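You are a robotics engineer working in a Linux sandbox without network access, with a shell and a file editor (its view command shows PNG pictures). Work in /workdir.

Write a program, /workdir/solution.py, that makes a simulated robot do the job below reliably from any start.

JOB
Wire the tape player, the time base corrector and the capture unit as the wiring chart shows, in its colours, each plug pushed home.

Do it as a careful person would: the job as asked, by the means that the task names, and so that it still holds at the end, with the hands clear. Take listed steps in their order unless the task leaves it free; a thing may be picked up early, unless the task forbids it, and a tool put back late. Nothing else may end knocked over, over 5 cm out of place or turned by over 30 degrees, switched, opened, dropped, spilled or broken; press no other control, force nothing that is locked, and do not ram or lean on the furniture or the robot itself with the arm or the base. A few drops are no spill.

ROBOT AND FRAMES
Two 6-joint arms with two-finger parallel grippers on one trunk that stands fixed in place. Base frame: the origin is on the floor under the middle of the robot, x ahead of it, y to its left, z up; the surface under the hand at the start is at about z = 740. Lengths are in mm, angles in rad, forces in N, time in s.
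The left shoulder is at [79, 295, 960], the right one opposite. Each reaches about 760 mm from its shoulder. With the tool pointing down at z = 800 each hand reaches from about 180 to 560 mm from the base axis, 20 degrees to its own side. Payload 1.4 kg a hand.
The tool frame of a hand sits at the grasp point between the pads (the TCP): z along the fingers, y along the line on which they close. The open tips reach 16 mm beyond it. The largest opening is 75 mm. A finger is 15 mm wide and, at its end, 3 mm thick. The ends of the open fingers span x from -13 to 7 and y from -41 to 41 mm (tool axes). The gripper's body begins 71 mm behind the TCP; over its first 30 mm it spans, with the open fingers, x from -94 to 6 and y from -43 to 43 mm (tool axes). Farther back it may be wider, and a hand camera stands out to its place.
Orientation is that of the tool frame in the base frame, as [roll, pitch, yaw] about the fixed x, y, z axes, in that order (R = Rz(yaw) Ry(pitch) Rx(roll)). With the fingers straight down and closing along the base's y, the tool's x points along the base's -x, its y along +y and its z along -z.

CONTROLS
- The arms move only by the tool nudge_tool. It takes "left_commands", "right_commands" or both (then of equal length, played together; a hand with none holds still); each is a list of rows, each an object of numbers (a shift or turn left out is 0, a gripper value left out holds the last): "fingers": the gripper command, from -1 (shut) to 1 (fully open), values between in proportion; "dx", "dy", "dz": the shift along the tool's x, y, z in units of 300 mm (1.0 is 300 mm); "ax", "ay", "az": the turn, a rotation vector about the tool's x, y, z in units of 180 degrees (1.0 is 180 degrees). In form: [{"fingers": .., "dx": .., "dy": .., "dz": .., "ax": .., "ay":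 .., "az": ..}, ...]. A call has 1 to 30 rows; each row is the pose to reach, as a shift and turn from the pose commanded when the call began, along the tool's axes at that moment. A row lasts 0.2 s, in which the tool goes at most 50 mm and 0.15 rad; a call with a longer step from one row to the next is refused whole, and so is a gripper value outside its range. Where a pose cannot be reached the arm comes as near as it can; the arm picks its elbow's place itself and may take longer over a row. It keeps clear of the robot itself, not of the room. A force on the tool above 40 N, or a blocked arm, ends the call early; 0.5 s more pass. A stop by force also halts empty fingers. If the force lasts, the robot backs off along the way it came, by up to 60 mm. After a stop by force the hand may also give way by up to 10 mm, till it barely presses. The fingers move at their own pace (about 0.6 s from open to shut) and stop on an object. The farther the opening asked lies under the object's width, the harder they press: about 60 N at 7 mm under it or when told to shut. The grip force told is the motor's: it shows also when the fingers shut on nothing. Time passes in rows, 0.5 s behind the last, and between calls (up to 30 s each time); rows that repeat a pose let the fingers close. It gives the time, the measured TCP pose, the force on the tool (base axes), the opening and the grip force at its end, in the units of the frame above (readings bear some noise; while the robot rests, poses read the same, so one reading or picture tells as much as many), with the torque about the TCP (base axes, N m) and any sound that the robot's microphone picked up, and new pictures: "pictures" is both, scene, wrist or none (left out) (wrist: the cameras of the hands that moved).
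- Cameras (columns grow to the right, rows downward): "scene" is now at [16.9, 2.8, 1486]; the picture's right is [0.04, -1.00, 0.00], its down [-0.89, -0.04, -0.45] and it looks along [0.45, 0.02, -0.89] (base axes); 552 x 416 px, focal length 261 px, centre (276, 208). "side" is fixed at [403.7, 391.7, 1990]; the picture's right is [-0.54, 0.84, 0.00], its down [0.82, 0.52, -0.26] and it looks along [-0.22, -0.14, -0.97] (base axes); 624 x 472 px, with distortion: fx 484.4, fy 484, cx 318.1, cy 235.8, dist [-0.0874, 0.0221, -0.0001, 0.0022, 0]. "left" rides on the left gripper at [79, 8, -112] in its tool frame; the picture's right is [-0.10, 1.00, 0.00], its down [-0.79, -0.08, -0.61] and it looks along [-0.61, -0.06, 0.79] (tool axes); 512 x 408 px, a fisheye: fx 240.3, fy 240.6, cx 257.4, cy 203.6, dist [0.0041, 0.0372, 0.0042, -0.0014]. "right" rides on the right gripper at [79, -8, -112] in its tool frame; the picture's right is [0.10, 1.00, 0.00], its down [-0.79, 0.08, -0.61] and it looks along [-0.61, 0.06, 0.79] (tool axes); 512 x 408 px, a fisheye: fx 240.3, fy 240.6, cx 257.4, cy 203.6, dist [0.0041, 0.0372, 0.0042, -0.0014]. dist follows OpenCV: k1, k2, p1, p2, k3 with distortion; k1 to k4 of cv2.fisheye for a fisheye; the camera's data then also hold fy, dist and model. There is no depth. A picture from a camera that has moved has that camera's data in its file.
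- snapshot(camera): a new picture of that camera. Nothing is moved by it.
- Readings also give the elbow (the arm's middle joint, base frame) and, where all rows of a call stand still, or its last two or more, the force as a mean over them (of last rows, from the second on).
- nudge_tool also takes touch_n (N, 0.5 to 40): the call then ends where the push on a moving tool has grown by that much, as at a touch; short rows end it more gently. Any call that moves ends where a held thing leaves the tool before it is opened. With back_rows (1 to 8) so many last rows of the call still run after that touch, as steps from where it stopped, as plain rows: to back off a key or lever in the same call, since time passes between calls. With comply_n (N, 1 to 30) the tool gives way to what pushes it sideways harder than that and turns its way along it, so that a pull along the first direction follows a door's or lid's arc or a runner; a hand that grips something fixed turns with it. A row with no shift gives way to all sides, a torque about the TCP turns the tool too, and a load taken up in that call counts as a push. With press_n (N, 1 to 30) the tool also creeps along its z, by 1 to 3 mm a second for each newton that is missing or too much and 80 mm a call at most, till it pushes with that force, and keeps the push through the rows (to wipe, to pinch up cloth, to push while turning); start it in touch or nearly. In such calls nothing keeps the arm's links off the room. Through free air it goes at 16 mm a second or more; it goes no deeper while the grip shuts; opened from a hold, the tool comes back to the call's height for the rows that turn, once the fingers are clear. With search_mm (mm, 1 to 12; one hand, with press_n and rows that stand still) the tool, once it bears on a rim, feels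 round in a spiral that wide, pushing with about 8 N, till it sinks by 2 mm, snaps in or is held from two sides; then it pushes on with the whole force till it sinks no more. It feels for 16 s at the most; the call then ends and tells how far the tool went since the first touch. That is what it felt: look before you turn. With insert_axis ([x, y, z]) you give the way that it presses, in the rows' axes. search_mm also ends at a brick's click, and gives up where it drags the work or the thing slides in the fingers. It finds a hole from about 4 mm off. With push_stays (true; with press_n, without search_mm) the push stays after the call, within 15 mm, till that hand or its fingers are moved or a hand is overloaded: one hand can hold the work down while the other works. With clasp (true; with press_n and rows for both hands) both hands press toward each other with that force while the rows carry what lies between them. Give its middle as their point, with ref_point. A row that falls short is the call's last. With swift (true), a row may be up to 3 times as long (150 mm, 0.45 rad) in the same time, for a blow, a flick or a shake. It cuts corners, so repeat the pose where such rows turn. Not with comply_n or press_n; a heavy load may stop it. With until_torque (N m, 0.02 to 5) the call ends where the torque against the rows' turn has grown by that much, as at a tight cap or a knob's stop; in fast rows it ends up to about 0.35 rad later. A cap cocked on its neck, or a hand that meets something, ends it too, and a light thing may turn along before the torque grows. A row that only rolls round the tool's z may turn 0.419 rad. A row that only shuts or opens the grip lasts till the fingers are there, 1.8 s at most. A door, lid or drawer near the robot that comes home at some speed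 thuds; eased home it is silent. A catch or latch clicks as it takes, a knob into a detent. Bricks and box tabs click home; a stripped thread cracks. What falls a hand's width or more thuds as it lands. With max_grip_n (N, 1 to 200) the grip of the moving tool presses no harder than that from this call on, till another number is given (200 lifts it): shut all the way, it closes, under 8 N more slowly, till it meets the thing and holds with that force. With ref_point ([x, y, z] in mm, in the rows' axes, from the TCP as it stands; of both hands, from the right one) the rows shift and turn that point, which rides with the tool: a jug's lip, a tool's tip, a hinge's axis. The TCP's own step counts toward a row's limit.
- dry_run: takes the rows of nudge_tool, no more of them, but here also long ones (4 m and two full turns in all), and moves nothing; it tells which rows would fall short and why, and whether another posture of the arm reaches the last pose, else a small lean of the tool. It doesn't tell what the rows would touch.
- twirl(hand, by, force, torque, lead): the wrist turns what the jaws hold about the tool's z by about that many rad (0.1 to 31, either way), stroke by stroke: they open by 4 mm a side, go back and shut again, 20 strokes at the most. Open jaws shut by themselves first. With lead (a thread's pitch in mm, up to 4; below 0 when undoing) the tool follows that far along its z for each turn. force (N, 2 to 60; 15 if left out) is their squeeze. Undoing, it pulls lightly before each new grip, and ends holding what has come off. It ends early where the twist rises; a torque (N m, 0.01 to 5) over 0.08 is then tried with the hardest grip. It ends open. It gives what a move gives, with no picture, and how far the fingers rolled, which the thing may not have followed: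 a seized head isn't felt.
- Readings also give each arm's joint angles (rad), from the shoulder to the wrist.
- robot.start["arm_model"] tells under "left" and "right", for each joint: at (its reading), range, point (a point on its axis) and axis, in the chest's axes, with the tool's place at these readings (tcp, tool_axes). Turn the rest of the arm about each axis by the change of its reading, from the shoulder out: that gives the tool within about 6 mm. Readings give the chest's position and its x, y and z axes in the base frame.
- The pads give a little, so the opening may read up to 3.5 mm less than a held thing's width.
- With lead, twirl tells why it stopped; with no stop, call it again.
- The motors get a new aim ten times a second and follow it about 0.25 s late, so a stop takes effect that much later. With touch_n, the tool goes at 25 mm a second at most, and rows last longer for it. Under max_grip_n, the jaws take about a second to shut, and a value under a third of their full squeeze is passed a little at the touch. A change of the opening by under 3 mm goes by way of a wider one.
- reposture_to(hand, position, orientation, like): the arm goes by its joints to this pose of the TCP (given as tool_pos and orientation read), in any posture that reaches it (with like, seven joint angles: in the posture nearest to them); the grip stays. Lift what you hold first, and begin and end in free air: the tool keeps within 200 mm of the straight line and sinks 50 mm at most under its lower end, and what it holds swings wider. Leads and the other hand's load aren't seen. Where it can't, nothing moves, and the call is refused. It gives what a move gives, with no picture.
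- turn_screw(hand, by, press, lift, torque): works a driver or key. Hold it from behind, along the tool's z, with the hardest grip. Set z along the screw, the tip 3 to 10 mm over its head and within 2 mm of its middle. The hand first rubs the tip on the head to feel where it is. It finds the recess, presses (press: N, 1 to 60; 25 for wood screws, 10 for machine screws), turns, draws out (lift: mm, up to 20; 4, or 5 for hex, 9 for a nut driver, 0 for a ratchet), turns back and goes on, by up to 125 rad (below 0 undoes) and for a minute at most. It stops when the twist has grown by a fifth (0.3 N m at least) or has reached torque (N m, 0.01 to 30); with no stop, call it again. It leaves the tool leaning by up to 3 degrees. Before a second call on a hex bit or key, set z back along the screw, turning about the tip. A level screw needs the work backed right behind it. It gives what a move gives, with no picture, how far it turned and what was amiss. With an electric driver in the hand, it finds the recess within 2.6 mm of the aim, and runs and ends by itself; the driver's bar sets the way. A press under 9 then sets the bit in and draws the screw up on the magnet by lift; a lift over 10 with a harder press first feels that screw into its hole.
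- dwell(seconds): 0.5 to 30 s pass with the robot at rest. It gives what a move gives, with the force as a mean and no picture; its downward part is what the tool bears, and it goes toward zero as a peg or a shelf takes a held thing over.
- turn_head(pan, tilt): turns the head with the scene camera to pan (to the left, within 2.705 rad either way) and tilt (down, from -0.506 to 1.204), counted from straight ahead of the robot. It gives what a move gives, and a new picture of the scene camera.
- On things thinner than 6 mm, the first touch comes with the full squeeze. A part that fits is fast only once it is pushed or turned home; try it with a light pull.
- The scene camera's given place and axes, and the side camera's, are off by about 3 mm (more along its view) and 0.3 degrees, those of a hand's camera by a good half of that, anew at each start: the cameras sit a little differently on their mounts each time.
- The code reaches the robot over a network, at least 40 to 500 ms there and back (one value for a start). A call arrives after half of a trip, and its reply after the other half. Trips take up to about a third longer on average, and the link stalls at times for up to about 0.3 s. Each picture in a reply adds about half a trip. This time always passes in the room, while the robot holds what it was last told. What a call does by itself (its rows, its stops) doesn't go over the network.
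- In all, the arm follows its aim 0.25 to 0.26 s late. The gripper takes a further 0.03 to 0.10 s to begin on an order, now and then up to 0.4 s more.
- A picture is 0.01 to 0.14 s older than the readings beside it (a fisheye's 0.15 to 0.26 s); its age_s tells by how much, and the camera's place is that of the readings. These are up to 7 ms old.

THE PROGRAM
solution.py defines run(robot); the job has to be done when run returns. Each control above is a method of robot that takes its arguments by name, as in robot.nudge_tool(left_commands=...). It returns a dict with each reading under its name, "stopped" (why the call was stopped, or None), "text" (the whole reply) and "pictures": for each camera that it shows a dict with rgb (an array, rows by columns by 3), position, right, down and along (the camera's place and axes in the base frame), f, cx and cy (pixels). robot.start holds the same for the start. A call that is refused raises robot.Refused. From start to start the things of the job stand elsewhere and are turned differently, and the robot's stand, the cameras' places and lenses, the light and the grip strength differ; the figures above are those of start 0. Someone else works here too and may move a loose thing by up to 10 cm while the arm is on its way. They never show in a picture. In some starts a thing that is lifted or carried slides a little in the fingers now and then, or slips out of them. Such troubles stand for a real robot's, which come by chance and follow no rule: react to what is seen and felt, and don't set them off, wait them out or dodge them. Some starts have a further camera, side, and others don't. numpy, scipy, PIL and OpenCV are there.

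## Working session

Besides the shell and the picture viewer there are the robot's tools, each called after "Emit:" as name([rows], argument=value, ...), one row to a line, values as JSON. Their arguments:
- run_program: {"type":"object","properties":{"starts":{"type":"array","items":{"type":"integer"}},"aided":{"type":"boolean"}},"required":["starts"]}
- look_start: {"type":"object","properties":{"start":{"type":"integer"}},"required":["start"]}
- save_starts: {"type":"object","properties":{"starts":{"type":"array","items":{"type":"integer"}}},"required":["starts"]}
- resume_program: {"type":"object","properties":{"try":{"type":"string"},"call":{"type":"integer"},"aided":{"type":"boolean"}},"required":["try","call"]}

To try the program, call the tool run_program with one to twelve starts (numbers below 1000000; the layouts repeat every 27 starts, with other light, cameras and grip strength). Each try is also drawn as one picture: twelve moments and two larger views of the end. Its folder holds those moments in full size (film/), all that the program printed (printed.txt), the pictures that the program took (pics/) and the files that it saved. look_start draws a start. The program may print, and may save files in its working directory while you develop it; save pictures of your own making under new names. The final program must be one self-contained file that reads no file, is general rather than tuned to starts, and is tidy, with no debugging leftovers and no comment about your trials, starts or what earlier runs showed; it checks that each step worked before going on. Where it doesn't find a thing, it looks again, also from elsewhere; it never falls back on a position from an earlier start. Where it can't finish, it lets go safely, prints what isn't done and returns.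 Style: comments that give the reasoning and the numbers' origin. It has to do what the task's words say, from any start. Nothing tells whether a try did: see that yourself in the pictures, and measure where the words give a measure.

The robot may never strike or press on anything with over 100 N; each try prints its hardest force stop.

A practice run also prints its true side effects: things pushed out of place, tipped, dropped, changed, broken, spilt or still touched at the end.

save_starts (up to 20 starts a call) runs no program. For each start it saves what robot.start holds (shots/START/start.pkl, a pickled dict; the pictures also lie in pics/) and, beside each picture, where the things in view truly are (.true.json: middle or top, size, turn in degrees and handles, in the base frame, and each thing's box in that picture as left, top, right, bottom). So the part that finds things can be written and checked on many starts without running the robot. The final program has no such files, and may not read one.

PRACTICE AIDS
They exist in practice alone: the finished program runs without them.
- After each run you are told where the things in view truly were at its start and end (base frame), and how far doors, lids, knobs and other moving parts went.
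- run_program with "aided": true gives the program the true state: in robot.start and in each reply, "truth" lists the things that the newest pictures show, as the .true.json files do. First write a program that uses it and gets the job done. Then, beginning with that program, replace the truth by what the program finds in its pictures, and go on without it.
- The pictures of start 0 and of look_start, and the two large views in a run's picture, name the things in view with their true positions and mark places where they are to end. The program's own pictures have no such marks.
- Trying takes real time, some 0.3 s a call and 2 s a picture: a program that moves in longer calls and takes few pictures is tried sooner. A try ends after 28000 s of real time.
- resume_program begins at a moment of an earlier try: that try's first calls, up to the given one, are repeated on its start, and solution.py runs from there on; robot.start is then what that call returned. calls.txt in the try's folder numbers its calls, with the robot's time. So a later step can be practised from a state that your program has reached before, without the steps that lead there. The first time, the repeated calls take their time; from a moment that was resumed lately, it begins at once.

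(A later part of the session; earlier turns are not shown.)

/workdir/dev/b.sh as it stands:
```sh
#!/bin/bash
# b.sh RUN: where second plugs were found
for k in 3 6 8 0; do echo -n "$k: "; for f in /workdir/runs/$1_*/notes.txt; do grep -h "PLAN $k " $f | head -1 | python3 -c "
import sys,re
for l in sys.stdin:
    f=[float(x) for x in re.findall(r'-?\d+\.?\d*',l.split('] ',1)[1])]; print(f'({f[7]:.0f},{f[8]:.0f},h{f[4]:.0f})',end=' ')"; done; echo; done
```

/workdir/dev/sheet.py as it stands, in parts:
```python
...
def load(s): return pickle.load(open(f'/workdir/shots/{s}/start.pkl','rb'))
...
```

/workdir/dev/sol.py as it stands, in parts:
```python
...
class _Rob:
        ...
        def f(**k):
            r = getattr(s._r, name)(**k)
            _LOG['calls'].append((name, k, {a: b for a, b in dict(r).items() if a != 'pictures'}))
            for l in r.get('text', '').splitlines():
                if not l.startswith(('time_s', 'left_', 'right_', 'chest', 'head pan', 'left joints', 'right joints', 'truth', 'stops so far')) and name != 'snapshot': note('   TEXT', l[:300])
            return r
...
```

Emit:
run_program(starts=[27,29,30,31,33,36,39,47,49,51,53,64])

```text
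start 27: the program ran to its end; ended at 1174 s after 527 calls; force stops 2, the hardest at 40 N; side effects: none; picture: runs/020_start27/film.png
truly, at the start (base frame, mm): white lead middle [275.0, 184.0, 744.0]; white plug middle [213.0, 368.0, 747.0], turned 13.0 degrees; white plug middle [255.0, 374.0, 747.0], turned 14.0 degrees; red lead middle [344.0, 38.0, 743.0]; red plug middle [286.0, -145.0, 747.0], turned -12.0 degrees; red plug middle [327.0, -155.0, 747.0], turned 162.0 degrees; yellow lead middle [315.0, 137.0, 743.0]; yellow plug middle [303.0, 267.0, 747.0], turned -2.0 degrees; yellow plug middle [340.0, 249.0, 747.0], turned -166.0 degrees; yellow lead middle [296.0, -243.0, 743.0]; yellow plug middle [312.0, -365.0, 747.0], turned 28.0 degrees; yellow plug middle [352.0, -353.0, 747.0], turned -171.0 degrees
truly, at the end (base frame, mm): white lead middle [293.0, 62.0, 753.0]; white plug middle [431.0, 320.0, 776.0], turned 84.0 degrees; white plug middle [430.0, -170.0, 776.0], turned -91.0 degrees; red lead middle [298.0, 28.0, 752.0]; red plug middle [431.0, -221.0, 776.0], turned -73.0 degrees; red plug middle [431.0, 270.0, 776.0], turned -110.0 degrees; yellow lead middle [309.0, 78.0, 755.0]; yellow plug middle [421.0, 158.0, 776.0], turned 93.0 degrees; yellow plug middle [421.0, -11.0, 776.0], turned 89.0 degrees; yellow lead middle [307.0, -15.0, 756.0]; yellow plug middle [421.0, -107.0, 776.0], turned -90.0 degrees; yellow plug middle [421.0, 61.0, 776.0], turned 92.0 degrees; wiring chart middle [330.0, 689.0, 873.0], turned -77.0 degrees
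All four leads are plugged home.

start 29: the program ran to its end; ended at 1045 s after 435 calls; force stops 0; side effects: none; picture: runs/020_start29/film.png
truly, at the start (base frame, mm): white lead middle [177.0, 263.0, 624.0]; white plug middle [247.0, 358.0, 751.0], turned -139.0 degrees; white plug middle [272.0, 309.0, 751.0], turned -79.0 degrees; red lead middle [407.0, -53.0, 742.0]; red plug middle [389.0, -245.0, 747.0], turned 21.0 degrees; red plug middle [431.0, -245.0, 747.0], turned 149.0 degrees; yellow lead middle [375.0, 214.0, 743.0]; yellow plug middle [408.0, 332.0, 747.0], turned -8.0 degrees; yellow plug middle [446.0, 314.0, 747.0], turned 146.0 degrees; yellow lead middle [366.0, -223.0, 743.0]; yellow plug middle [362.0, -334.0, 747.0], turned -9.0 degrees; yellow plug middle [403.0, -343.0, 747.0], turned 163.0 degrees
truly, at the end (base frame, mm): white lead middle [348.0, 70.0, 759.0]; white plug middle [481.0, 320.0, 776.0], turned 89.0 degrees; white plug middle [481.0, -170.0, 776.0], turned 90.0 degrees; red lead middle [353.0, 29.0, 758.0]; red plug middle [481.0, -221.0, 776.0], turned -93.0 degrees; red plug middle [481.0, 270.0, 776.0], turned -90.0 degrees; yellow lead middle [358.0, 73.0, 755.0]; yellow plug middle [471.0, 158.0, 776.0], turned -89.0 degrees; yellow plug middle [471.0, -11.0, 776.0], turned 106.0 degrees; yellow lead middle [361.0, -41.0, 756.0]; yellow plug middle [471.0, -107.0, 776.0], turned 93.0 degrees; yellow plug middle [470.0, 61.0, 776.0], turned -56.0 degrees; wiring chart middle [375.0, 685.0, 873.0], turned -78.0 degrees
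All four leads are plugged home.

start 30: the program ran to its end; ended at 1089 s after 534 calls; force stops 0; side effects: none; picture: runs/020_start30/film.png
truly, at the start (base frame, mm): white lead middle [296.0, 28.0, 743.0]; white plug middle [252.0, 217.0, 747.0], turned 176.0 degrees; white plug middle [292.0, 220.0, 747.0], turned 173.0 degrees; red lead middle [345.0, -286.0, 742.0]; red plug middle [446.0, -451.0, 747.0], turned 53.0 degrees; red plug middle [479.0, -425.0, 747.0], turned -176.0 degrees; yellow lead middle [348.0, 103.0, 744.0]; yellow plug middle [386.0, 220.0, 747.0], turned -28.0 degrees; yellow plug middle [423.0, 201.0, 747.0], turned -29.0 degrees; yellow lead middle [312.0, -278.0, 743.0]; yellow plug middle [318.0, -401.0, 747.0], turned 20.0 degrees; yellow plug middle [358.0, -392.0, 747.0], turned -174.0 degrees
truly, at the end (base frame, mm): white lead middle [342.0, -26.0, 757.0]; white plug middle [481.0, 220.0, 776.0], turned -90.0 degrees; white plug middle [481.0, -270.0, 776.0], turned 90.0 degrees; red lead middle [347.0, -76.0, 756.0]; red plug middle [481.0, -321.0, 776.0], turned -93.0 degrees; red plug middle [481.0, 170.0, 776.0], turned -90.0 degrees; yellow lead middle [357.0, -28.0, 756.0]; yellow plug middle [471.0, 58.0, 776.0], turned -89.0 degrees; yellow plug middle [470.0, -111.0, 777.0], turned -96.0 degrees; yellow lead middle [356.0, -120.0, 758.0]; yellow plug middle [470.0, -207.0, 777.0], turned -80.0 degrees; yellow plug middle [471.0, -39.0, 776.0], turned -88.0 degrees; wiring chart middle [374.0, 614.0, 873.0], turned -78.0 degrees
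All four leads are plugged home.

start 31: the program ran to its end; ended at 1330 s after 633 calls; force stops 0; side effects: none; picture: runs/020_start31/film.png
truly, at the start (base frame, mm): white lead middle [382.0, 84.0, 742.0]; white plug middle [316.0, 265.0, 747.0], turned -173.0 degrees; white plug middle [356.0, 275.0, 747.0], turned -171.0 degrees; red lead middle [598.0, -225.0, 785.0]; red plug middle [517.0, -356.0, 747.0], turned 158.0 degrees; red plug middle [558.0, -372.0, 747.0], turned -23.0 degrees; yellow lead middle [478.0, 144.0, 743.0]; yellow plug middle [436.0, 260.0, 747.0], turned 28.0 degrees; yellow plug middle [478.0, 267.0, 747.0], turned -178.0 degrees; yellow lead middle [298.0, -116.0, 743.0]; yellow plug middle [300.0, -239.0, 747.0], turned 36.0 degrees; yellow plug middle [341.0, -232.0, 747.0], turned -175.0 degrees
truly, at the end (base frame, mm): white lead middle [391.0, 18.0, 768.0]; white plug middle [531.0, 270.0, 776.0], turned -89.0 degrees; white plug middle [531.0, -220.0, 776.0], turned 90.0 degrees; red lead middle [405.0, -27.0, 756.0]; red plug middle [531.0, 220.0, 776.0], turned -90.0 degrees; red plug middle [531.0, -271.0, 776.0], turned -88.0 degrees; yellow lead middle [408.0, 23.0, 755.0]; yellow plug middle [521.0, 108.0, 776.0], turned -131.0 degrees; yellow plug middle [520.0, -61.0, 776.0], turned 101.0 degrees; yellow lead middle [406.0, -72.0, 756.0]; yellow plug middle [520.0, -157.0, 775.0], turned -104.0 degrees; yellow plug middle [520.0, 11.0, 776.0], turned 60.0 degrees; wiring chart middle [434.0, 634.0, 873.0], turned -78.0 degrees
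All four leads are plugged home.

start 33: the program ran to its end; ended at 1032 s after 494 calls; force stops 0; side effects: none; picture: runs/020_start33/film.png
truly, at the start (base frame, mm): white lead middle [304.0, 80.0, 742.0]; white plug middle [304.0, 273.0, 747.0], turned 168.0 degrees; white plug middle [346.0, 269.0, 747.0], turned 169.0 degrees; red lead middle [406.0, 22.0, 743.0]; red plug middle [400.0, -171.0, 747.0], turned -57.0 degrees; red plug middle [442.0, -168.0, 747.0], turned 149.0 degrees; yellow lead middle [485.0, 116.0, 743.0]; yellow plug middle [444.0, 232.0, 747.0], turned 27.0 degrees; yellow plug middle [485.0, 239.0, 747.0], turned -179.0 degrees; yellow lead middle [397.0, -208.0, 743.0]; yellow plug middle [356.0, -325.0, 747.0], turned 6.0 degrees; yellow plug middle [398.0, -331.0, 747.0], turned 160.0 degrees
truly, at the end (base frame, mm): white lead middle [393.0, 66.0, 756.0]; white plug middle [531.0, 320.0, 776.0], turned -104.0 degrees; white plug middle [531.0, -170.0, 776.0], turned 92.0 degrees; red lead middle [394.0, 31.0, 765.0]; red plug middle [531.0, -221.0, 776.0], turned -90.0 degrees; red plug middle [531.0, 270.0, 776.0], turned 90.0 degrees; yellow lead middle [407.0, 75.0, 759.0]; yellow plug middle [520.0, -11.0, 775.0], turned 159.0 degrees; yellow plug middle [521.0, 158.0, 776.0], turned 98.0 degrees; yellow lead middle [406.0, -23.0, 759.0]; yellow plug middle [521.0, -107.0, 776.0], turned 78.0 degrees; yellow plug middle [520.0, 61.0, 777.0], turned -80.0 degrees; wiring chart middle [434.0, 684.0, 873.0], turned -78.0 degrees
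All four leads are plugged home.

start 36: the program ran to its end; ended at 1263 s after 605 calls; force stops 0; side effects: none; picture: runs/020_start36/film.png
truly, at the start (base frame, mm): white lead middle [377.0, 153.0, 744.0]; white plug middle [318.0, 337.0, 747.0], turned 7.0 degrees; white plug middle [360.0, 345.0, 747.0], turned 11.0 degrees; red lead middle [459.0, 63.0, 742.0]; red plug middle [421.0, -123.0, 747.0], turned 1.0 degrees; red plug middle [463.0, -131.0, 747.0], turned 2.0 degrees; yellow lead middle [412.0, 141.0, 745.0]; yellow plug middle [445.0, 262.0, 747.0], turned -26.0 degrees; yellow plug middle [483.0, 239.0, 747.0], turned -21.0 degrees; yellow lead middle [434.0, -200.0, 743.0]; yellow plug middle [427.0, -292.0, 747.0], turned -30.0 degrees; yellow plug middle [462.0, -315.0, 747.0], turned 142.0 degrees
truly, at the end (base frame, mm): white lead middle [443.0, 143.0, 766.0]; white plug middle [531.0, -120.0, 776.0], turned 90.0 degrees; white plug middle [531.0, 370.0, 776.0], turned -88.0 degrees; red lead middle [409.0, 58.0, 759.0]; red plug middle [531.0, -171.0, 776.0], turned -92.0 degrees; red plug middle [531.0, 320.0, 776.0], turned 90.0 degrees; yellow lead middle [467.0, 192.0, 769.0]; yellow plug middle [520.0, 208.0, 775.0], turned -83.0 degrees; yellow plug middle [520.0, 40.0, 776.0], turned -89.0 degrees; yellow lead middle [412.0, 9.0, 761.0]; yellow plug middle [520.0, -57.0, 776.0], turned 91.0 degrees; yellow plug middle [521.0, 111.0, 776.0], turned 103.0 degrees; wiring chart middle [434.0, 734.0, 873.0], turned -78.0 degrees
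All four leads are plugged home.

start 39: the program ran to its end; ended at 884 s after 412 calls; force stops 0; side effects: none; picture: runs/020_start39/film.png
truly, at the start (base frame, mm): white lead middle [253.0, 192.0, 744.0]; white plug middle [272.0, 386.0, 747.0], turned -11.0 degrees; white plug middle [312.0, 374.0, 747.0], turned -10.0 degrees; red lead middle [287.0, 11.0, 744.0]; red plug middle [376.0, -157.0, 747.0], turned 27.0 degrees; red plug middle [413.0, -135.0, 747.0], turned 33.0 degrees; yellow lead middle [370.0, 132.0, 744.0]; yellow plug middle [395.0, 250.0, 747.0], turned 156.0 degrees; yellow plug middle [437.0, 238.0, 747.0], turned 157.0 degrees; yellow lead middle [311.0, -26.0, 745.0]; yellow plug middle [264.0, -138.0, 747.0], turned 166.0 degrees; yellow plug middle [292.0, -147.0, 747.0], turned 169.0 degrees
truly, at the end (base frame, mm): white lead middle [343.0, 62.0, 753.0]; white plug middle [481.0, 320.0, 776.0], turned 86.0 degrees; white plug middle [481.0, -170.0, 776.0], turned -90.0 degrees; red lead middle [349.0, 32.0, 756.0]; red plug middle [481.0, -221.0, 776.0], turned -96.0 degrees; red plug middle [481.0, 270.0, 776.0], turned -90.0 degrees; yellow lead middle [364.0, 82.0, 764.0]; yellow plug middle [471.0, -11.0, 776.0], turned 85.0 degrees; yellow plug middle [471.0, 158.0, 776.0], turned 90.0 degrees; yellow lead middle [356.0, -17.0, 761.0]; yellow plug middle [470.0, -107.0, 777.0], turned -74.0 degrees; yellow plug middle [471.0, 61.0, 776.0], turned 89.0 degrees; wiring chart middle [382.0, 697.0, 873.0], turned -78.0 degrees
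All four leads are plugged home.

start 47: the program ran to its end; ended at 968 s after 480 calls; force stops 0; side effects: none; picture: runs/020_start47/film.png
truly, at the start (base frame, mm): white lead middle [278.0, 123.0, 742.0]; white plug middle [256.0, 315.0, 747.0], turned 174.0 degrees; white plug middle [298.0, 316.0, 747.0], turned 176.0 degrees; red lead middle [425.0, -129.0, 742.0]; red plug middle [422.0, -304.0, 747.0], turned -15.0 degrees; red plug middle [461.0, -318.0, 747.0], turned 146.0 degrees; yellow lead middle [397.0, 243.0, 743.0]; yellow plug middle [362.0, 360.0, 747.0], turned 25.0 degrees; yellow plug middle [403.0, 365.0, 747.0], turned 179.0 degrees; yellow lead middle [235.0, -109.0, 742.0]; yellow plug middle [260.0, -230.0, 747.0], turned -159.0 degrees; yellow plug middle [299.0, -215.0, 747.0], turned -159.0 degrees
truly, at the end (base frame, mm): white lead middle [343.0, 62.0, 753.0]; white plug middle [481.0, 320.0, 776.0], turned 79.0 degrees; white plug middle [481.0, -170.0, 776.0], turned -90.0 degrees; red lead middle [348.0, 29.0, 754.0]; red plug middle [481.0, -221.0, 776.0], turned 87.0 degrees; red plug middle [481.0, 270.0, 776.0], turned -90.0 degrees; yellow lead middle [357.0, 72.0, 756.0]; yellow plug middle [471.0, 158.0, 776.0], turned -89.0 degrees; yellow plug middle [470.0, -11.0, 776.0], turned 118.0 degrees; yellow lead middle [357.0, -12.0, 757.0]; yellow plug middle [471.0, -107.0, 776.0], turned -94.0 degrees; yellow plug middle [470.0, 61.0, 776.0], turned -78.0 degrees; wiring chart middle [384.0, 684.0, 873.0], turned -78.0 degrees
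All four leads are plugged home.

start 49: the program ran to its end; ended at 1018 s after 453 calls; force stops 0; side effects: none; picture: runs/020_start49/film.png
truly, at the start (base frame, mm): white lead middle [175.0, 82.0, 626.0]; white plug middle [256.0, 180.0, 748.0], turned -49.0 degrees; white plug middle [262.0, 148.0, 747.0], turned -51.0 degrees; red lead middle [387.0, -230.0, 742.0]; red plug middle [432.0, -418.0, 747.0], turned 162.0 degrees; red plug middle [471.0, -404.0, 747.0], turned -164.0 degrees; yellow lead middle [426.0, 107.0, 743.0]; yellow plug middle [366.0, 214.0, 747.0], turned 37.0 degrees; yellow plug middle [406.0, 228.0, 747.0], turned -169.0 degrees; yellow lead middle [238.0, -135.0, 742.0]; yellow plug middle [273.0, -254.0, 747.0], turned -154.0 degrees; yellow plug middle [311.0, -235.0, 747.0], turned -154.0 degrees
truly, at the end (base frame, mm): white lead middle [349.0, -27.0, 761.0]; white plug middle [481.0, 220.0, 776.0], turned -96.0 degrees; white plug middle [481.0, -270.0, 776.0], turned 90.0 degrees; red lead middle [342.0, -74.0, 753.0]; red plug middle [481.0, -321.0, 776.0], turned -90.0 degrees; red plug middle [480.0, 170.0, 776.0], turned -91.0 degrees; yellow lead middle [358.0, -29.0, 755.0]; yellow plug middle [471.0, 58.0, 776.0], turned -88.0 degrees; yellow plug middle [471.0, -111.0, 776.0], turned -92.0 degrees; yellow lead middle [356.0, -120.0, 757.0]; yellow plug middle [471.0, -207.0, 776.0], turned -91.0 degrees; yellow plug middle [471.0, -39.0, 776.0], turned -92.0 degrees; wiring chart middle [381.0, 565.0, 873.0], turned -77.0 degrees
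All four leads are plugged home.

start 51: the program ran to its end; ended at 1072 s after 435 calls; force stops 0; side effects: none; picture: runs/020_start51/film.png
truly, at the start (base frame, mm): white lead middle [328.0, 166.0, 742.0]; white plug middle [305.0, 358.0, 747.0], turned 174.0 degrees; white plug middle [347.0, 358.0, 747.0], turned 176.0 degrees; red lead middle [431.0, -45.0, 742.0]; red plug middle [418.0, -239.0, 747.0], turned 4.0 degrees; red plug middle [459.0, -234.0, 747.0], turned 2.0 degrees; yellow lead middle [451.0, 51.0, 745.0]; yellow plug middle [442.0, 175.0, 747.0], turned -178.0 degrees; yellow plug middle [483.0, 168.0, 747.0], turned 173.0 degrees; yellow lead middle [403.0, -274.0, 743.0]; yellow plug middle [382.0, -379.0, 747.0], turned -23.0 degrees; yellow plug middle [419.0, -398.0, 747.0], turned 149.0 degrees
truly, at the end (base frame, mm): white lead middle [402.0, 16.0, 761.0]; white plug middle [531.0, 270.0, 776.0], turned -93.0 degrees; white plug middle [531.0, -220.0, 776.0], turned 90.0 degrees; red lead middle [399.0, -31.0, 752.0]; red plug middle [531.0, -271.0, 776.0], turned -94.0 degrees; red plug middle [531.0, 220.0, 776.0], turned 90.0 degrees; yellow lead middle [483.0, 45.0, 753.0]; yellow plug middle [520.0, -61.0, 776.0], turned 97.0 degrees; yellow plug middle [521.0, 108.0, 775.0], turned -32.0 degrees; yellow lead middle [409.0, -91.0, 757.0]; yellow plug middle [520.0, -157.0, 776.0], turned 44.0 degrees; yellow plug middle [520.0, 11.0, 777.0], turned 65.0 degrees; wiring chart middle [427.0, 643.0, 873.0], turned -78.0 degrees
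All four leads are plugged home.

start 53: the program ran to its end; ended at 1116 s after 482 calls; force stops 0; side effects: none; picture: runs/020_start53/film.png
truly, at the start (base frame, mm): white lead middle [289.0, 20.0, 739.0]; white plug middle [314.0, 212.0, 747.0], turned -15.0 degrees; white plug middle [354.0, 201.0, 747.0], turned -15.0 degrees; red lead middle [458.0, -108.0, 743.0]; red plug middle [427.0, -282.0, 747.0], turned 139.0 degrees; red plug middle [464.0, -301.0, 747.0], turned 139.0 degrees; yellow lead middle [450.0, 196.0, 743.0]; yellow plug middle [426.0, 317.0, 747.0], turned 19.0 degrees; yellow plug middle [468.0, 318.0, 747.0], turned 173.0 degrees; yellow lead middle [377.0, -116.0, 743.0]; yellow plug middle [325.0, -228.0, 747.0], turned -8.0 degrees; yellow plug middle [365.0, -239.0, 747.0], turned 158.0 degrees
truly, at the end (base frame, mm): white lead middle [397.0, 21.0, 757.0]; white plug middle [531.0, 270.0, 776.0], turned 86.0 degrees; white plug middle [531.0, -220.0, 776.0], turned -94.0 degrees; red lead middle [395.0, -30.0, 754.0]; red plug middle [531.0, -271.0, 776.0], turned -93.0 degrees; red plug middle [531.0, 220.0, 776.0], turned 92.0 degrees; yellow lead middle [407.0, 24.0, 757.0]; yellow plug middle [521.0, 108.0, 776.0], turned -88.0 degrees; yellow plug middle [521.0, -61.0, 776.0], turned 91.0 degrees; yellow lead middle [407.0, -66.0, 758.0]; yellow plug middle [521.0, -157.0, 776.0], turned -90.0 degrees; yellow plug middle [521.0, 11.0, 776.0], turned -90.0 degrees; wiring chart middle [434.0, 634.0, 873.0], turned -78.0 degrees
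All four leads are plugged home.

start 64: the program ran to its end; ended at 882 s after 392 calls; force stops 0; side effects: none; picture: runs/020_start64/film.png
truly, at the start (base frame, mm): white lead middle [275.0, 112.0, 742.0]; white plug middle [277.0, 306.0, 747.0], turned 166.0 degrees; white plug middle [319.0, 301.0, 747.0], turned 169.0 degrees; red lead middle [443.0, -74.0, 742.0]; red plug middle [411.0, -249.0, 747.0], turned -16.0 degrees; red plug middle [449.0, -267.0, 747.0], turned 152.0 degrees; yellow lead middle [367.0, 250.0, 743.0]; yellow plug middle [376.0, 373.0, 747.0], turned 11.0 degrees; yellow plug middle [417.0, 363.0, 747.0], turned 155.0 degrees; yellow lead middle [368.0, -163.0, 743.0]; yellow plug middle [322.0, -278.0, 747.0], turned -4.0 degrees; yellow plug middle [363.0, -287.0, 747.0], turned 161.0 degrees
truly, at the end (base frame, mm): white lead middle [343.0, 63.0, 753.0]; white plug middle [481.0, 320.0, 776.0], turned 52.0 degrees; white plug middle [481.0, -170.0, 776.0], turned -90.0 degrees; red lead middle [348.0, 22.0, 757.0]; red plug middle [481.0, 270.0, 776.0], turned 91.0 degrees; red plug middle [481.0, -221.0, 776.0], turned -90.0 degrees; yellow lead middle [357.0, 73.0, 757.0]; yellow plug middle [471.0, 158.0, 776.0], turned -89.0 degrees; yellow plug middle [471.0, -11.0, 776.0], turned 113.0 degrees; yellow lead middle [356.0, -14.0, 758.0]; yellow plug middle [471.0, -107.0, 776.0], turned -78.0 degrees; yellow plug middle [470.0, 61.0, 777.0], turned 21.0 degrees; wiring chart middle [383.0, 684.0, 873.0], turned -78.0 degrees
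All four leads are plugged home.
```

```bash
cd /workdir/dev; cp -r parts parts020; for n in 27 29 30 31 33 36 39 47 49 51 53 64; do ./t.sh 020_start$n; done; ./b.sh 020
```

```text
020_start27 
[10] 5y s73,99 h101 q0.84 L^ (0,15,0)@12>280,4,h-64 THUD@28 |5y ok
[86] 3y s142,106 h97 q0.86 R x-11 FORCE40@124 x14 FORCE40@154 x-7 partly |3y ok |4y^ ok |6y ok
[295] 1r s452,107 h-94 q0.91 R^ (25,35,0)@12>346,206,h66 |1r ok |8r ok |7w^ ok
[458] 0w s-17,116 h87 q0.93 L x-19 partly PUSHED 0 9.33 home
020_start29 
[10] 5y s7,43 h64 q0.90 L^ (-25,35,0)@12>329,27,h-65 |5y ok |3y ok |4y^ ok |6y ok
[187] 1r s549,53 h-84 q0.83 R^ (0,35,0)@12>353,225,h65 |1r ok |8r ok
[313] 7w s14,224 h30 q0.96 L^ (0,-8,0)@12>354,75,h-65 |7w ok |0w ok
020_start30  |5y^ ok |3y ok |4y^ ok
[135] 6y s489,151 h-67 q0.90 R x-1 x-2 home
[202] 1r s628,21 h-60 q0.89 R^ x2 x-0 x-4 x-6 x-5 x-4 home |8r ok
[412] 7w s-17,67 h74 q0.90 L^ (0,35,0)@12>328,-229,h-66 |7w ok |0w ok
020_start31 
[8] 5y s4,58 h101 q0.90 L^ x-6 home |3y ok |4y^ ok
[159] 6y s488,166 h-65 q0.91 R x-8 x-4 x-8 x-3 x-6 x-3 x-4 missed
[296] 6y s433,103 h-34 q0.90 R x-7 partly PUSHED 6 2.85 home
[360] 1r s628,-24 h-118 q0.84 R^ (12,15,0)@12>427,25,h35 failed
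[374] 1r s627,16 h-110 q0.86 R^ (0,15,0)@12>427,25,h65 |1r ok |8r ok
[500] 7w s8,174 h105 q0.94 L^ (-25,35,0)@12>426,-176,h-35 |7w ok |0w ok
020_start33 
[10] 5y s90,95 h103 q0.88 L^ (-12,15,0)@12>450,28,h-35 |5y ok |3y ok
[134] 4y s646,135 h-98 q0.88 R^ x-7 home |6y ok
[242] 1r s483,75 h-99 q0.91 R^ (25,35,0)@12>404,176,h35 |1r ok |8r ok
[371] 7w s63,191 h87 q0.93 L^ (-12,35,0)@12>406,-174,h-65 |7w ok |0w ok
020_start36  |5y^ ok |3y ok
[96] 4y s679,71 h-125 q0.90 R^ (12,15,0)@12>379,-3,h65 |4y ok
[166] 6y s537,95 h-104 q0.92 R (180,15,0)@12>379,-102,h-65
[194] 6y s482,152 h-105 q0.93 L x-6 home
[270] 1r s486,71 h-88 q0.87 R^ (20,35,10)@12>381,198,h65 |1r ok |8r ok
[399] 7w s23,23 h110 q0.86 L^ (0,-8,-18)@12>380,24,h-65 gone
[407] 7w s23,22 h102 q0.83 L^ (-20,35,-18)@44>405,-152,h-65 gone
[415] 7w s37,203 h148 q0.94 L^ (-25,-8,0)@12>381,124,h-0
[447] 7w s249,143 h3 q0.93 R x-27 partly PUSHED 7 10.32 home
[521] 0w s164,157 h58 q0.83 L x-1 x-1 home
020_start39  |5y^ ok |3y ok
[87] 4y s414,177 h-102 q0.92 R^ (25,-8,0)@12>351,-1,h-0 |4y ok |6y ok
[203] 1r s475,112 h-3 q0.82 R^ (0,35,0)@12>352,200,h35 |1r ok |8r ok |7w^ ok |0w ok
020_start47  |5y^ ok |3y ok |4y^ ok |6y ok
[168] 1r s624,22 h-116 q0.93 R^ (12,15,0)@12>353,73,h35
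[206] 1r s227,114 h66 q0.94 L x6 x5 x5 x5 x4 x5 home |8r ok |7w^ ok |0w ok
020_start49 
[12] 5y s-6,77 h107 q0.90 L^ (-12,15,0)@12>380,-70,h-64 |5y ok |3y ok |4y^ ok |6y ok
[204] 1r s610,18 h-62 q0.84 R^ (-25,15,0)@12>354,102,h65 |1r ok |8r ok
[330] 7w s81,235 h31 q0.87 L^ (0,-8,0)@12>354,2,h-35 |7w ok |0w ok
020_start51  |5y^ ok |3y ok |4y^ ok |6y ok
[177] 1r s512,56 h-104 q0.92 R^ (12,35,0)@12>406,174,h35 |1r ok |8r ok
[304] 7w s-77,190 h75 q0.95 L^ (0,35,0)@12>405,-102,h-0 |7w ok |0w ok
020_start53  |5y^ ok |3y ok
[96] 4y s505,169 h-105 q0.94 R^ (0,-8,0)@12>404,-201,h65 |4y^ ok |6y ok
[206] 1r s557,67 h-122 q0.92 R^ (12,15,0)@12>380,98,h65
[243] 1r s171,152 h108 q0.93 L (180,15,0)@12>405,223,h65 |1r ok |8r ok
[360] 7w s107,220 h27 q0.90 L^ (12,35,0)@12>379,-201,h-65 |7w ok |0w ok
020_start64  |5y^ ok |3y ok |4y^ ok |6y ok
[168] 1r s555,70 h-118 q0.93 R^ (25,15,0)@12>354,75,h35 |1r ok |8r ok |7w^ ok |0w ok
3: (142,106,h97) (117,124,h53) (100,121,h51) (97,118,h57) (101,120,h60) (66,64,h81) (145,127,h68) (129,130,h56) (75,111,h60) (-19,131,h87) (118,116,h52) (114,125,h60) 
6: (491,90,h-43) (494,116,h-71) (489,151,h-67) (488,166,h-65) (467,131,h-55) (537,95,h-104) (521,142,h-62) (481,137,h-54) (464,152,h-54) (536,124,h-91) (409,156,h-64) (474,140,h-56) 
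8: (569,87,h-66) (554,124,h-84) (567,105,h-75) (547,127,h-96) (553,156,h-72) (611,153,h-91) (543,124,h-64) (543,89,h-96) (586,128,h-78) (569,87,h-60) (568,97,h-88) (589,125,h-64) 
0: (-17,116,h87) (-6,64,h53) (-3,152,h56) (-23,147,h74) (-28,86,h65) (164,157,h58) (-12,128,h92) (-8,126,h87) (-62,122,h74) (-41,142,h71) (-30,134,h80) (-22,85,h74) 
```

```bash
cd /workdir/dev; sq(){ awk -F'[][ ]' -v a=$2 -v b=$3 '$2>=a && $2<=b' /workdir/runs/$1/notes.txt | grep "$4" | sed 's/  */ /g; s/\[ /[/g' | cut -c1-${5:-150}; }; sq 020_start27 10 40 "look\|TEXT\|LAID\|grip\|HELD"; sq 020_start27 86 200 "LAND\|HELD\|low\|down\|rub\|press\|NOSNAP\|back\|SQUARE\|INSPECT\|OUTC\|passed its" 130
```

```text
[10 32s] look left 9 tcp [296.13 59.65 894.85] V3
[13 40s] look left 4 tcp [331.67 237.93 852.5 ] V4
[15 43s] look left 0 tcp [334.7 238.09 781.44] V5
[18 50s] grip 13.20
[20 53s] grip 12.50
[28 83s] TEXT heard: thud
[31 90s] look left 3 tcp [286.17 -2.74 786.36] V6
[37 101s] LAID <yellow [281.4 2.1 750.2] h-64.3 p0.7 s0.00> 12.50
[86 215s] survey [329.12 283.64 740. ] [<yellow [328.1 159. 747. ] h95.7 p0.0 s0.86>, <yellow [223.6 5.3 747. ] h-74.3 p0.0 s0.70>
[86 215s] PLAN 3 <yellow [327.9 160.5 747. ] h97.4 p0.0 s0.86> [142. 106.] right [0. 35. 0.] 7.50 None room 6.00 
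[90 231s] hover <yellow [327.9 160.5 747. ] h97.4 p0.0 s0.86> [<yellow [330.2 169.7 747. ] h87.1 p0.0 s0.88>]
[94 238s] low <yellow [329.3 169.3 747.2] h92.4 p0.0 s0.88> 1.46
[96 242s] down [-1.02 -0.37 1.22] [-0.5 -2.5 5.4]
[101 248s] HELD [7.82 0. 8.93] [-0.82 0. 0.58] [6.24 0.65 7.95] 12.30
[110 267s] LAND 3 0 0 tip [-0.66 -1.82 1.01] held [7.03 0.22 8.45]
[111 269s] press (1, 2) tip [-1.01 -6.63 5.53] F [-3.2 -4.3 0.2]
[112 270s] press (1, 2) tip [-0.42 -7.65 5.63] F [-4.7 -3.5 0. ]
[113 277s] rub tip [-1.64 -10.94 -1.03] F [-2.8 -1.5 -3.9]
[114 278s] press (6,) tip [-1.03 -12.71 -2.97] F [-8.7 -5.4 0.8]
[115 280s] press (6,) tip [-1. -13.21 -2.78] F [-9.3 -4.4 0.9]
[115 280s] SQUARE -4.46
[116 281s] press (9,) tip [-1.22 -16.14 1.22] F [-13.7 -4.3 0.5]
[117 282s] press (9,) tip [-1.51 -16.88 0.88] F [-15.9 -5.9 -0.8]
[118 284s] press (12,) tip [-1.11 -18.44 1.45] F [-18.9 -4.8 -2.5]
[119 285s] press (12,) tip [-1.16 -18.65 1.34] F [-20.9 -6.1 -1.6]
[120 286s] press (15,) tip [-0.72 -19.8 1.5 ] F [-22.6 -4.4 -0.9]
[120 286s] SQUARE -2.58
[121 288s] press (18,) tip [-0. -18.57 0.51] F [-25.1 -2.9 -1. ]
[121 288s] SQUARE -4.01
[122 289s] press (21,) tip [5.99 -7.75 -8.21] F [-22.5 3.9 10. ]
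[123 291s] NOSNAP panel -6.2 end -10.7 [-3.53 -10.89 9.34]
[124 292s] TEXT stopped in row 4 (right hand): the force on the tool passed its limit at 40 N (the readings are from after the sto
[124 292s] send right 5 slack [0. 0. 0. 0. 0. 0.] F [-2.1 -3.4 0.1] w 12.30 stopped in row 4 (right hand): the force on the tool p
[124 292s] back [-0.03 5.1 3.87] F [-2.1 -3.4 0.1]
[131 302s] LAND 3 0 -3.50 tip [-0. 9.02 -6.3 ] held [5.07 1.1 7.18]
[132 304s] press (1, 2) tip [1.62 8.17 -8.35] F [-3.8 -3.5 1.1]
[133 310s] rub tip [-3.04 -2.93 5.21] F [-4.8 -1.3 -0.1]
[134 312s] press (6,) tip [10.16 4.85 -14.32] F [-9. 0.4 5. ]
[135 313s] press (9,) tip [-16.77 -18.87 27.74] F [-13.4 -1.9 4.5]
[136 315s] press (9,) tip [37.96 20.84 -19.12] F [-7.5 3.9 16.2]
[137 318s] press (12,) tip [16.22 -7.37 -3.4 ] F [-11.6 3.7 1.3]
[138 319s] press (12,) tip [33.03 -0.82 -6.13] F [-21.6 -7.5 5.3]
[139 320s] press (15,) tip [30.98 -4.9 -5.21] F [-18.3 2.7 3.7]
[140 322s] press (15,) tip [30.51 -5.61 -4.57] F [-24.5 -5.1 2.9]
[140 322s] SQUARE -8.99
[141 324s] press (18,) tip [34.4 18.42 -3.09] F [-15.1 7.2 16.4]
[142 326s] press (21,) tip [27.67 7.6 7.29] F [-3.9 -2.5 -0.5]
[143 328s] press (21,) tip [57.01 26.56 -26.52] F [-19.7 2.6 6.3]
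[144 330s] NOSNAP panel 9.3 end 14.0 [38.59 13.29 4.31]
[145 331s] back [36.46 11.17 19.47] F [-3.3 -1.5 8.6]
[150 339s] LAND 3 0 3.50 tip [96.33 53.91 -22.91] held [4.65 -0.38 6.92]
[151 341s] press (1, 2) tip [81.22 38.53 9.57] F [-2.3 -3.8 2.6]
[152 342s] press (1, 2) tip [69.19 19.91 27.76] F [-1.9 -1.9 0. ]
[153 344s] press (1, 2) tip [60.47 4.67 42.27] F [-3.6 -3.7 0.1]
[154 346s] TEXT stopped in row 7 (right hand): the force on the tool passed its limit at 40 N (the readings are from after the sto
[154 346s] send right 30 slack [0. 0. 0. 0. 0. 0.] F [-0.5 -0.1 -0.9] w 12.30 stopped in row 7 (right hand): the force on the tool
[154 346s] rub tip [89.43 59.88 -50.7 ] F [-0.5 -0.1 -0.9]
[155 348s] press (6,) tip [73.46 15.32 -10.35] F [-2.8 -1.4 -0.1]
[156 350s] press (6,) tip [63.7 -5.45 14.42] F [-9. -2.8 0.5]
[157 351s] press (6,) tip [57.94 -12.85 27.23] F [-6.6 0.1 0.6]
[158 352s] press (6,) tip [63.7 -6.8 13.65] F [-6.2 0.6 -0.4]
[158 352s] SQUARE 12.53
[159 355s] press (9,) tip [68.1 -33.69 37.42] F [-3.5 -2. -0.3]
[160 356s] press (9,) tip [81.06 -15.56 18.04] F [-18.4 -4.2 -2.5]
[160 356s] SQUARE 14.71
[161 359s] press (12,) tip [80.67 -10.22 -4.72] F [1.2 -0.5 0.6]
[161 359s] SQUARE -4.50
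[162 361s] press (15,) tip [81.26 -13.95 1.16] F [-18.1 0.1 -1.9]
[163 362s] press (15,) tip [81.51 -14.45 1.14] F [-19.9 -0.7 0.8]
[164 364s] press (18,) tip [79.46 -8.44 -1.16] F [-0.8 -0.9 -0.4]
[165 367s] press (21,) tip [79.51 -8.4 -1.47] F [-1.9 -1.4 0.9]
[166 368s] NOSNAP panel 5.8 end -6.9 [79.13 -7.45 -2.05]
[166 368s] OUTCOME partly
[174 388s] INSPECT 3 10 ring True score -0.26 -1 None V25
[176 392s] survey [400.57 68.16 840.86] [<yellow [394.8 70.4 747. ] h2.9 p0.0 s0.83>]
[176 392s] PLAN 3 <yellow [395.8 70.7 747. ] h7.5 p0.0 s0.83> [244. 26.] left [0. 35. 0.] 7.50 None room 6.00 
[178 400s] hover <yellow [395.8 70.7 747. ] h7.5 p0.0 s0.83> [<yellow [395.4 69.4 747. ] h7.1 p0.0 s0.84>, <yellow [455. 65.3 747.
[181 404s] low <yellow [396.2 71.5 747.7] h6.5 p-2.0 s0.84> 0.72
[183 410s] down [0.99 -1.83 -2.53] [-2.6 1.5 0. ]
[188 416s] HELD [6.59 0. 5.37] [-0.81 0. 0.58] [5.64 0.58 4.76] 12.60
[197 431s] LAND 3 0 0 tip [-0.27 -3.01 1.33] held [5.27 0. 4.51]
[198 433s] press (1, 2) tip [-1.21 -4.05 2.14] F [-5. -0.3 5.2]
[199 439s] rub tip [-2.3 -7.49 4.5 ] F [-2.8 -2.6 -4.6]
[200 441s] press (6,) tip [-2.29 -8.62 3.19] F [-9.3 1.7 1.4]
```

```bash
cd /workdir/dev; python - <<'E'
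import pickle,numpy as np
np.set_printoptions(suppress=True,precision=2,linewidth=200)
L=pickle.load(open('/workdir/runs/020_start27/log.pkl','rb'))
for i in list(range(108,112))+list(range(118,151)):
    n,k,r=L['calls'][i-1]
    if n!='nudge_tool': continue
    rows=k['right_commands']; d=np.array([rows[-1][a] for a in ('dx','dy','dz')])*300; t=np.array([rows[-1][a] for a in ('ax','ay','az')])*180
    tx=[l for l in r['text'].splitlines() if not l.startswith(('time_s','left_','right_','chest','head pan','left joints','right joints','truth','stops so far'))]
    print(i,len(rows),d.round(0),t.round(0),np.array(r['right_tool_pos']).round(0),np.array(r['right_joint angles'])[[0,1,3,4,5,6]],' '.join(tx)[:110])
print(np.array(L['start']['arm_model']['right']['range'])[[0,1,3,4,5,6]].T)
E
```

```text
108 5 [ -6. -11.   9.] [ 2.  2. -1.] [401. 150. 792.] [0.99 0.99 1.18 0.48 2.01 0.87] 
110 4 [-6. -1.  6.] [ 0.  0. -0.] [408. 151. 791.] [0.98 1.01 1.14 0.5  2.   0.86] 
111 4 [-17.  -1.   1.] [ 1. -4.  3.] [413. 152. 795.] [0.98 1.02 1.12 0.5  2.02 0.86] 
118 3 [-31.   4.  -1.] [-1. -5.  2.] [425. 153. 791.] [0.94 1.15 0.85 0.73 1.93 0.87] 
119 3 [ 0. -2.  2.] [ 0.  0. -0.] [425. 153. 790.] [0.94 1.15 0.84 0.73 1.93 0.87] 
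120 3 [-26.   0.   3.] [-0. -4.  2.] [426. 152. 791.] [0.94 1.15 0.84 0.73 1.94 0.88] 
121 3 [-17.  -5.  13.] [1. 0. 2.] [425. 152. 790.] [0.93 1.24 0.64 0.9  1.9  0.91] 
122 4 [ 49. -47.  25.] [ 7. 12.  1.] [415. 147. 782.] [0.9  1.35 0.44 1.08 1.8  0.94] 
123 4 [107.  19. -63.] [ -1.  15. -11.] [416. 159. 799.] [0.91 1.29 0.51 1.02 1.79 0.94] 
124 5 [ 15.  12. -22.] [-5.  1. -4.] [400. 154. 794.] [0.93 1.18 0.73 0.91 1.77 0.93] stopped in row 4 (right hand): the force on the tool passed its limit at 40 N (the readings are from after the
125 5 [16.  5. -6.] [-2.  1. -2.] [388. 151. 786.] [0.94 1.16 0.8  0.88 1.77 0.92] 
127 5 [ -5. -11.  20.] [2. 2. 0.] [401. 155. 785.] [0.93 1.24 0.65 0.95 1.77 0.9 ] 
128 5 [-8.  1. -9.] [-1. -1.  0.] [400. 152. 783.] [0.92 1.23 0.68 0.93 1.77 0.9 ] 
129 4 [-1. -1. -0.] [-0. -0.  0.] [400. 152. 783.] [0.92 1.23 0.68 0.93 1.77 0.9 ] 
131 5 [  2. -10.  17.] [ 2.  2. -0.] [399. 152. 783.] [0.92 1.29 0.55 1.03 1.75 0.9 ] 
132 4 [-13.   9. -14.] [-2. -5.  2.] [401. 150. 781.] [0.92 1.19 0.77 0.86 1.77 0.9 ] 
133 28 [-21.  16.  -7.] [-3. -3.  1.] [411. 155. 791.] [0.92 1.2  0.72 0.87 1.79 0.91] 
134 3 [ -3. -33.  25.] [ 7.  2. -0.] [404. 142. 776.] [0.92 1.33 0.49 1.07 1.79 0.91] 
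135 4 [-31.   3.  -9.] [-5. -7.  4.] [427. 169. 811.] [0.91 1.12 0.84 0.7  1.8  0.91] 
136 7 [ 111. -116.    7.] [27. 25. -7.] [388. 117. 776.] [0.9  1.35 0.46 1.23 1.76 0.94] 
137 8 [-105.   48.  -98.] [-28. -28.  11.] [415. 137. 780.] [0.9  1.01 1.17 0.5  1.8  0.91] 
138 3 [-18.  16.  18.] [ 2.  1. -3.] [409. 120. 783.] [0.89 1.17 0.78 0.94 1.81 0.88] 
139 3 [-33.  -7. -13.] [-3. -6.  5.] [413. 122. 782.] [0.89 1.08 0.98 0.75 1.81 0.88] 
140 3 [ 8. -8. 13.] [ 2.  2. -1.] [413. 122. 782.] [0.88 1.1  0.95 0.78 1.8  0.87] 
141 6 [ 76. -63.  22.] [12. 24.  4.] [390. 121. 786.] [0.82 1.33 0.47 1.21 1.52 0.95] 
142 6 [-86.  66. -83.] [-15. -23.   2.] [399. 128. 793.] [0.85 1.2  0.7  1.02 1.61 0.91] stopped in row 6 (right hand): the arm was blocked (hand on something outside); the commanded pose is now the 
143 5 [-115.  -34.   23.] [  2. -16.  12.] [388. 103. 771.] [0.83 1.43 0.33 1.34 1.61 0.94] 
144 5 [124. -30. -38.] [  8.  22. -12.] [399. 126. 804.] [0.84 1.38 0.28 1.31 1.59 0.93] 
145 7 [43. 13. 34.] [ 1.  1. -6.] [402. 128. 820.] [0.84 1.36 0.26 1.33 1.59 0.93] right hand out of reach, approached as far as the arm can: row 1 (row 1: the arm can't take that pose from thi
146 8 [ 20. -41.   2.] [ 9.  7. -0.] [374.  77. 777.] [0.81 1.38 0.42 1.41 1.59 0.93] 
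148 8 [ 67. -46.  63.] [15. 11. -6.] [359.  65. 778.] [0.84 1.33 0.5  1.44 1.66 0.92] 
150 9 [ 36. -13.  80.] [ 7. 10. -3.] [354.  58. 769.] [0.84 1.35 0.52 1.44 1.67 0.92] stopped in row 6 (right hand): the arm was blocked (hand on something outside); the commanded pose is now the 
[[-2.58 -1.54  0.03 -1.54  0.03 -2.06]
 [ 3.02  2.06  3.05  1.54  3.11  2.06]]
```

```bash
cd /workdir/dev; cat > ins.py <<'E'
# ins.py RUN.. : one line per insertion -> ins.pkl
import pickle,sys,glob,re,numpy as np
out=[]
for run in sys.argv[1:]:
  for d in sorted(glob.glob(f'/workdir/runs/{run}_start*')):
    L=pickle.load(open(d+'/log.pkl','rb')); cur=None; side=None
    for l in L['notes']:
        c=int(l[1:].split()[0]); t=l.split('] ',1)[1].strip(); f=[float(x) for x in re.findall(r'-?\d+\.?\d*',t)]
        if t.startswith('send'): side=t.split()[1]
        if t.startswith('low'): low=f
        if t.startswith('down'): down=f
        if t.startswith('LAND'):
            if cur is None:
                r=L['calls'][c-1][2]; cur=dict(run=d.split('/')[-1],call=c,socket=int(f[0]),side=side,q=np.array(r[side+'_joint angles'])[[0,1,3,4,5,6]],p=np.array(r[side+'_tool_pos']),tries=0,held=f[-3:],ev=[],pitch=low[4],down=down[:3],nos=[])
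            cur['tries']+=1; cur['ev'].append(t)
        elif cur is not None:
            if t.startswith(('press','rub','SQUARE','back','NOSNAP','HOME','TEXT')): cur['ev'].append(t)
            if t.startswith('NOSNAP'): cur['nos'].append(f[:2])
            if t.startswith('HOME'): cur['home']=f[-2:]
            if t.startswith('OUTCOME'): cur['out']=t.split()[1]; out.append(cur); cur=None
    del L
pickle.dump(out,open('ins.pkl','wb'))
E
python ins.py 018 019 020; python - <<'E'
import pickle,numpy as np
np.set_printoptions(suppress=True,precision=2,linewidth=200)
I=pickle.load(open('/workdir/dev/ins.pkl','rb')); print(len(I))
e=np.array([i['q'][2] for i in I]); ok=np.array([i['tries']==1 and i['out']=='home' for i in I]); jack=np.array([i['socket'] in (0,1,7,8) for i in I])
for a,b in ((0,1),(1,1.15),(1.15,1.3),(1.3,1.5),(1.5,1.8),(1.8,2.1),(2.1,3)):
    m=(e>=a)&(e<b); print(a,b,'jack',ok[m&jack].sum(),(m&jack).sum(),'rca',ok[m&~jack].sum(),(m&~jack).sum())
for i in I:
    if not(i['tries']==1 and i['out']=='home'):
        h=i['held']; print(i['run'][1:].replace('_start',':'),i['call'],i['socket'],i['side'][0],'el%.2f'%i['q'][2],'n',i['tries'],i['out'],'al%.1f'%(-.82*h[0]+.57*h[2]),'pitch',i['pitch'],np.array(i['nos'])[:3].ravel(),i.get('home',''))
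E
```

```text
229
0 1 jack 0 0 rca 0 0
1 1.15 jack 3 4 rca 5 8
1.15 1.3 jack 8 11 rca 8 10
1.3 1.5 jack 6 8 rca 13 13
1.5 1.8 jack 0 0 rca 29 30
1.8 2.1 jack 15 19 rca 27 29
2.1 3 jack 69 71 rca 25 26
19:32 58 5 l el1.79 n 3 home al-5.6 pitch 0.0 [3.  0.4 3.1 0.4] [1.5, -6.0]
19:32 457 8 l el1.21 n 3 partly al-3.4 pitch -6.0 [  2.4  -3.1  -0.7  -3.2   1.7 -20.1] 
19:35 245 1 r el1.25 n 2 home al-2.6 pitch -2.0 [ 0.2 -4.4] [-10.5, -31.7]
19:35 426 0 r el1.26 n 2 lost al-6.5 pitch 0.0 [-1.4 -2.6] 
19:38 181 1 r el1.35 n 1 partly al-0.3 pitch 2.0 [ -0.2 -22.4] 
19:41 346 0 r el1.10 n 1 partly al-0.1 pitch 2.0 [ -4.2 -31.5] 
19:43 36 5 l el1.28 n 2 home al-0.5 pitch 0.0 [-3.7 -6.5] [-3.9, -13.8]
19:43 405 7 r el2.05 n 1 partly al-2.1 pitch -6.0 [ -4.2 -22.1] 
19:46 334 7 r el1.92 n 1 partly al0.6 pitch 16.0 [ -4.5 -21.7] 
20:27 110 3 r el1.14 n 3 partly al-0.9 pitch 0.0 [ -6.2 -10.7   9.3  14.    5.8  -6.9] 
20:27 479 0 l el2.63 n 1 partly al-1.0 pitch 0.0 [  0.1 -18.8] 
20:30 157 6 r el2.24 n 3 home al-0.9 pitch 0.0 [-1.1 -1.3 -0.5 -1.5] [-2.9, -10.6]
20:30 236 1 r el1.39 n 7 home al-4.0 pitch 0.0 [ 3.1  1.7  1.8 -0.1 -1.8 -3.7] [-0.7, -28.9]
20:31 44 5 l el1.07 n 2 home al1.8 pitch 0.0 [-3.3 -6.4] [-2.3, -13.9]
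20:31 181 6 r el1.89 n 7 missed al-3.7 pitch 0.0 [-1.6 -7.7 -3.8 -3.6 -2.7 -7.6] 
20:31 317 6 r el1.90 n 1 partly al-2.8 pitch 0.0 [-2.2 -7.2] 
20:33 166 4 r el1.27 n 2 home al-0.4 pitch 0.0 [-3.5 -7.4] [-6.3, -17.7]
20:36 231 6 l el1.10 n 2 home al-2.1 pitch 0.0 [-3.9 -6.1] [-5.8, -14.9]
20:36 473 7 r el2.02 n 1 partly al-1.3 pitch -14.0 [ -7.1 -27.4] 
20:36 546 0 l el2.10 n 3 home al-3.1 pitch -2.0 [ 0.2 -0.9 -0.9 -0.7] [-2.2, -30.9]
20:47 231 1 l el2.37 n 7 home al-0.2 pitch -6.0 [5.3 5.5 5.5 5.4 5.3 5.3] [3.9, -24.6]
```

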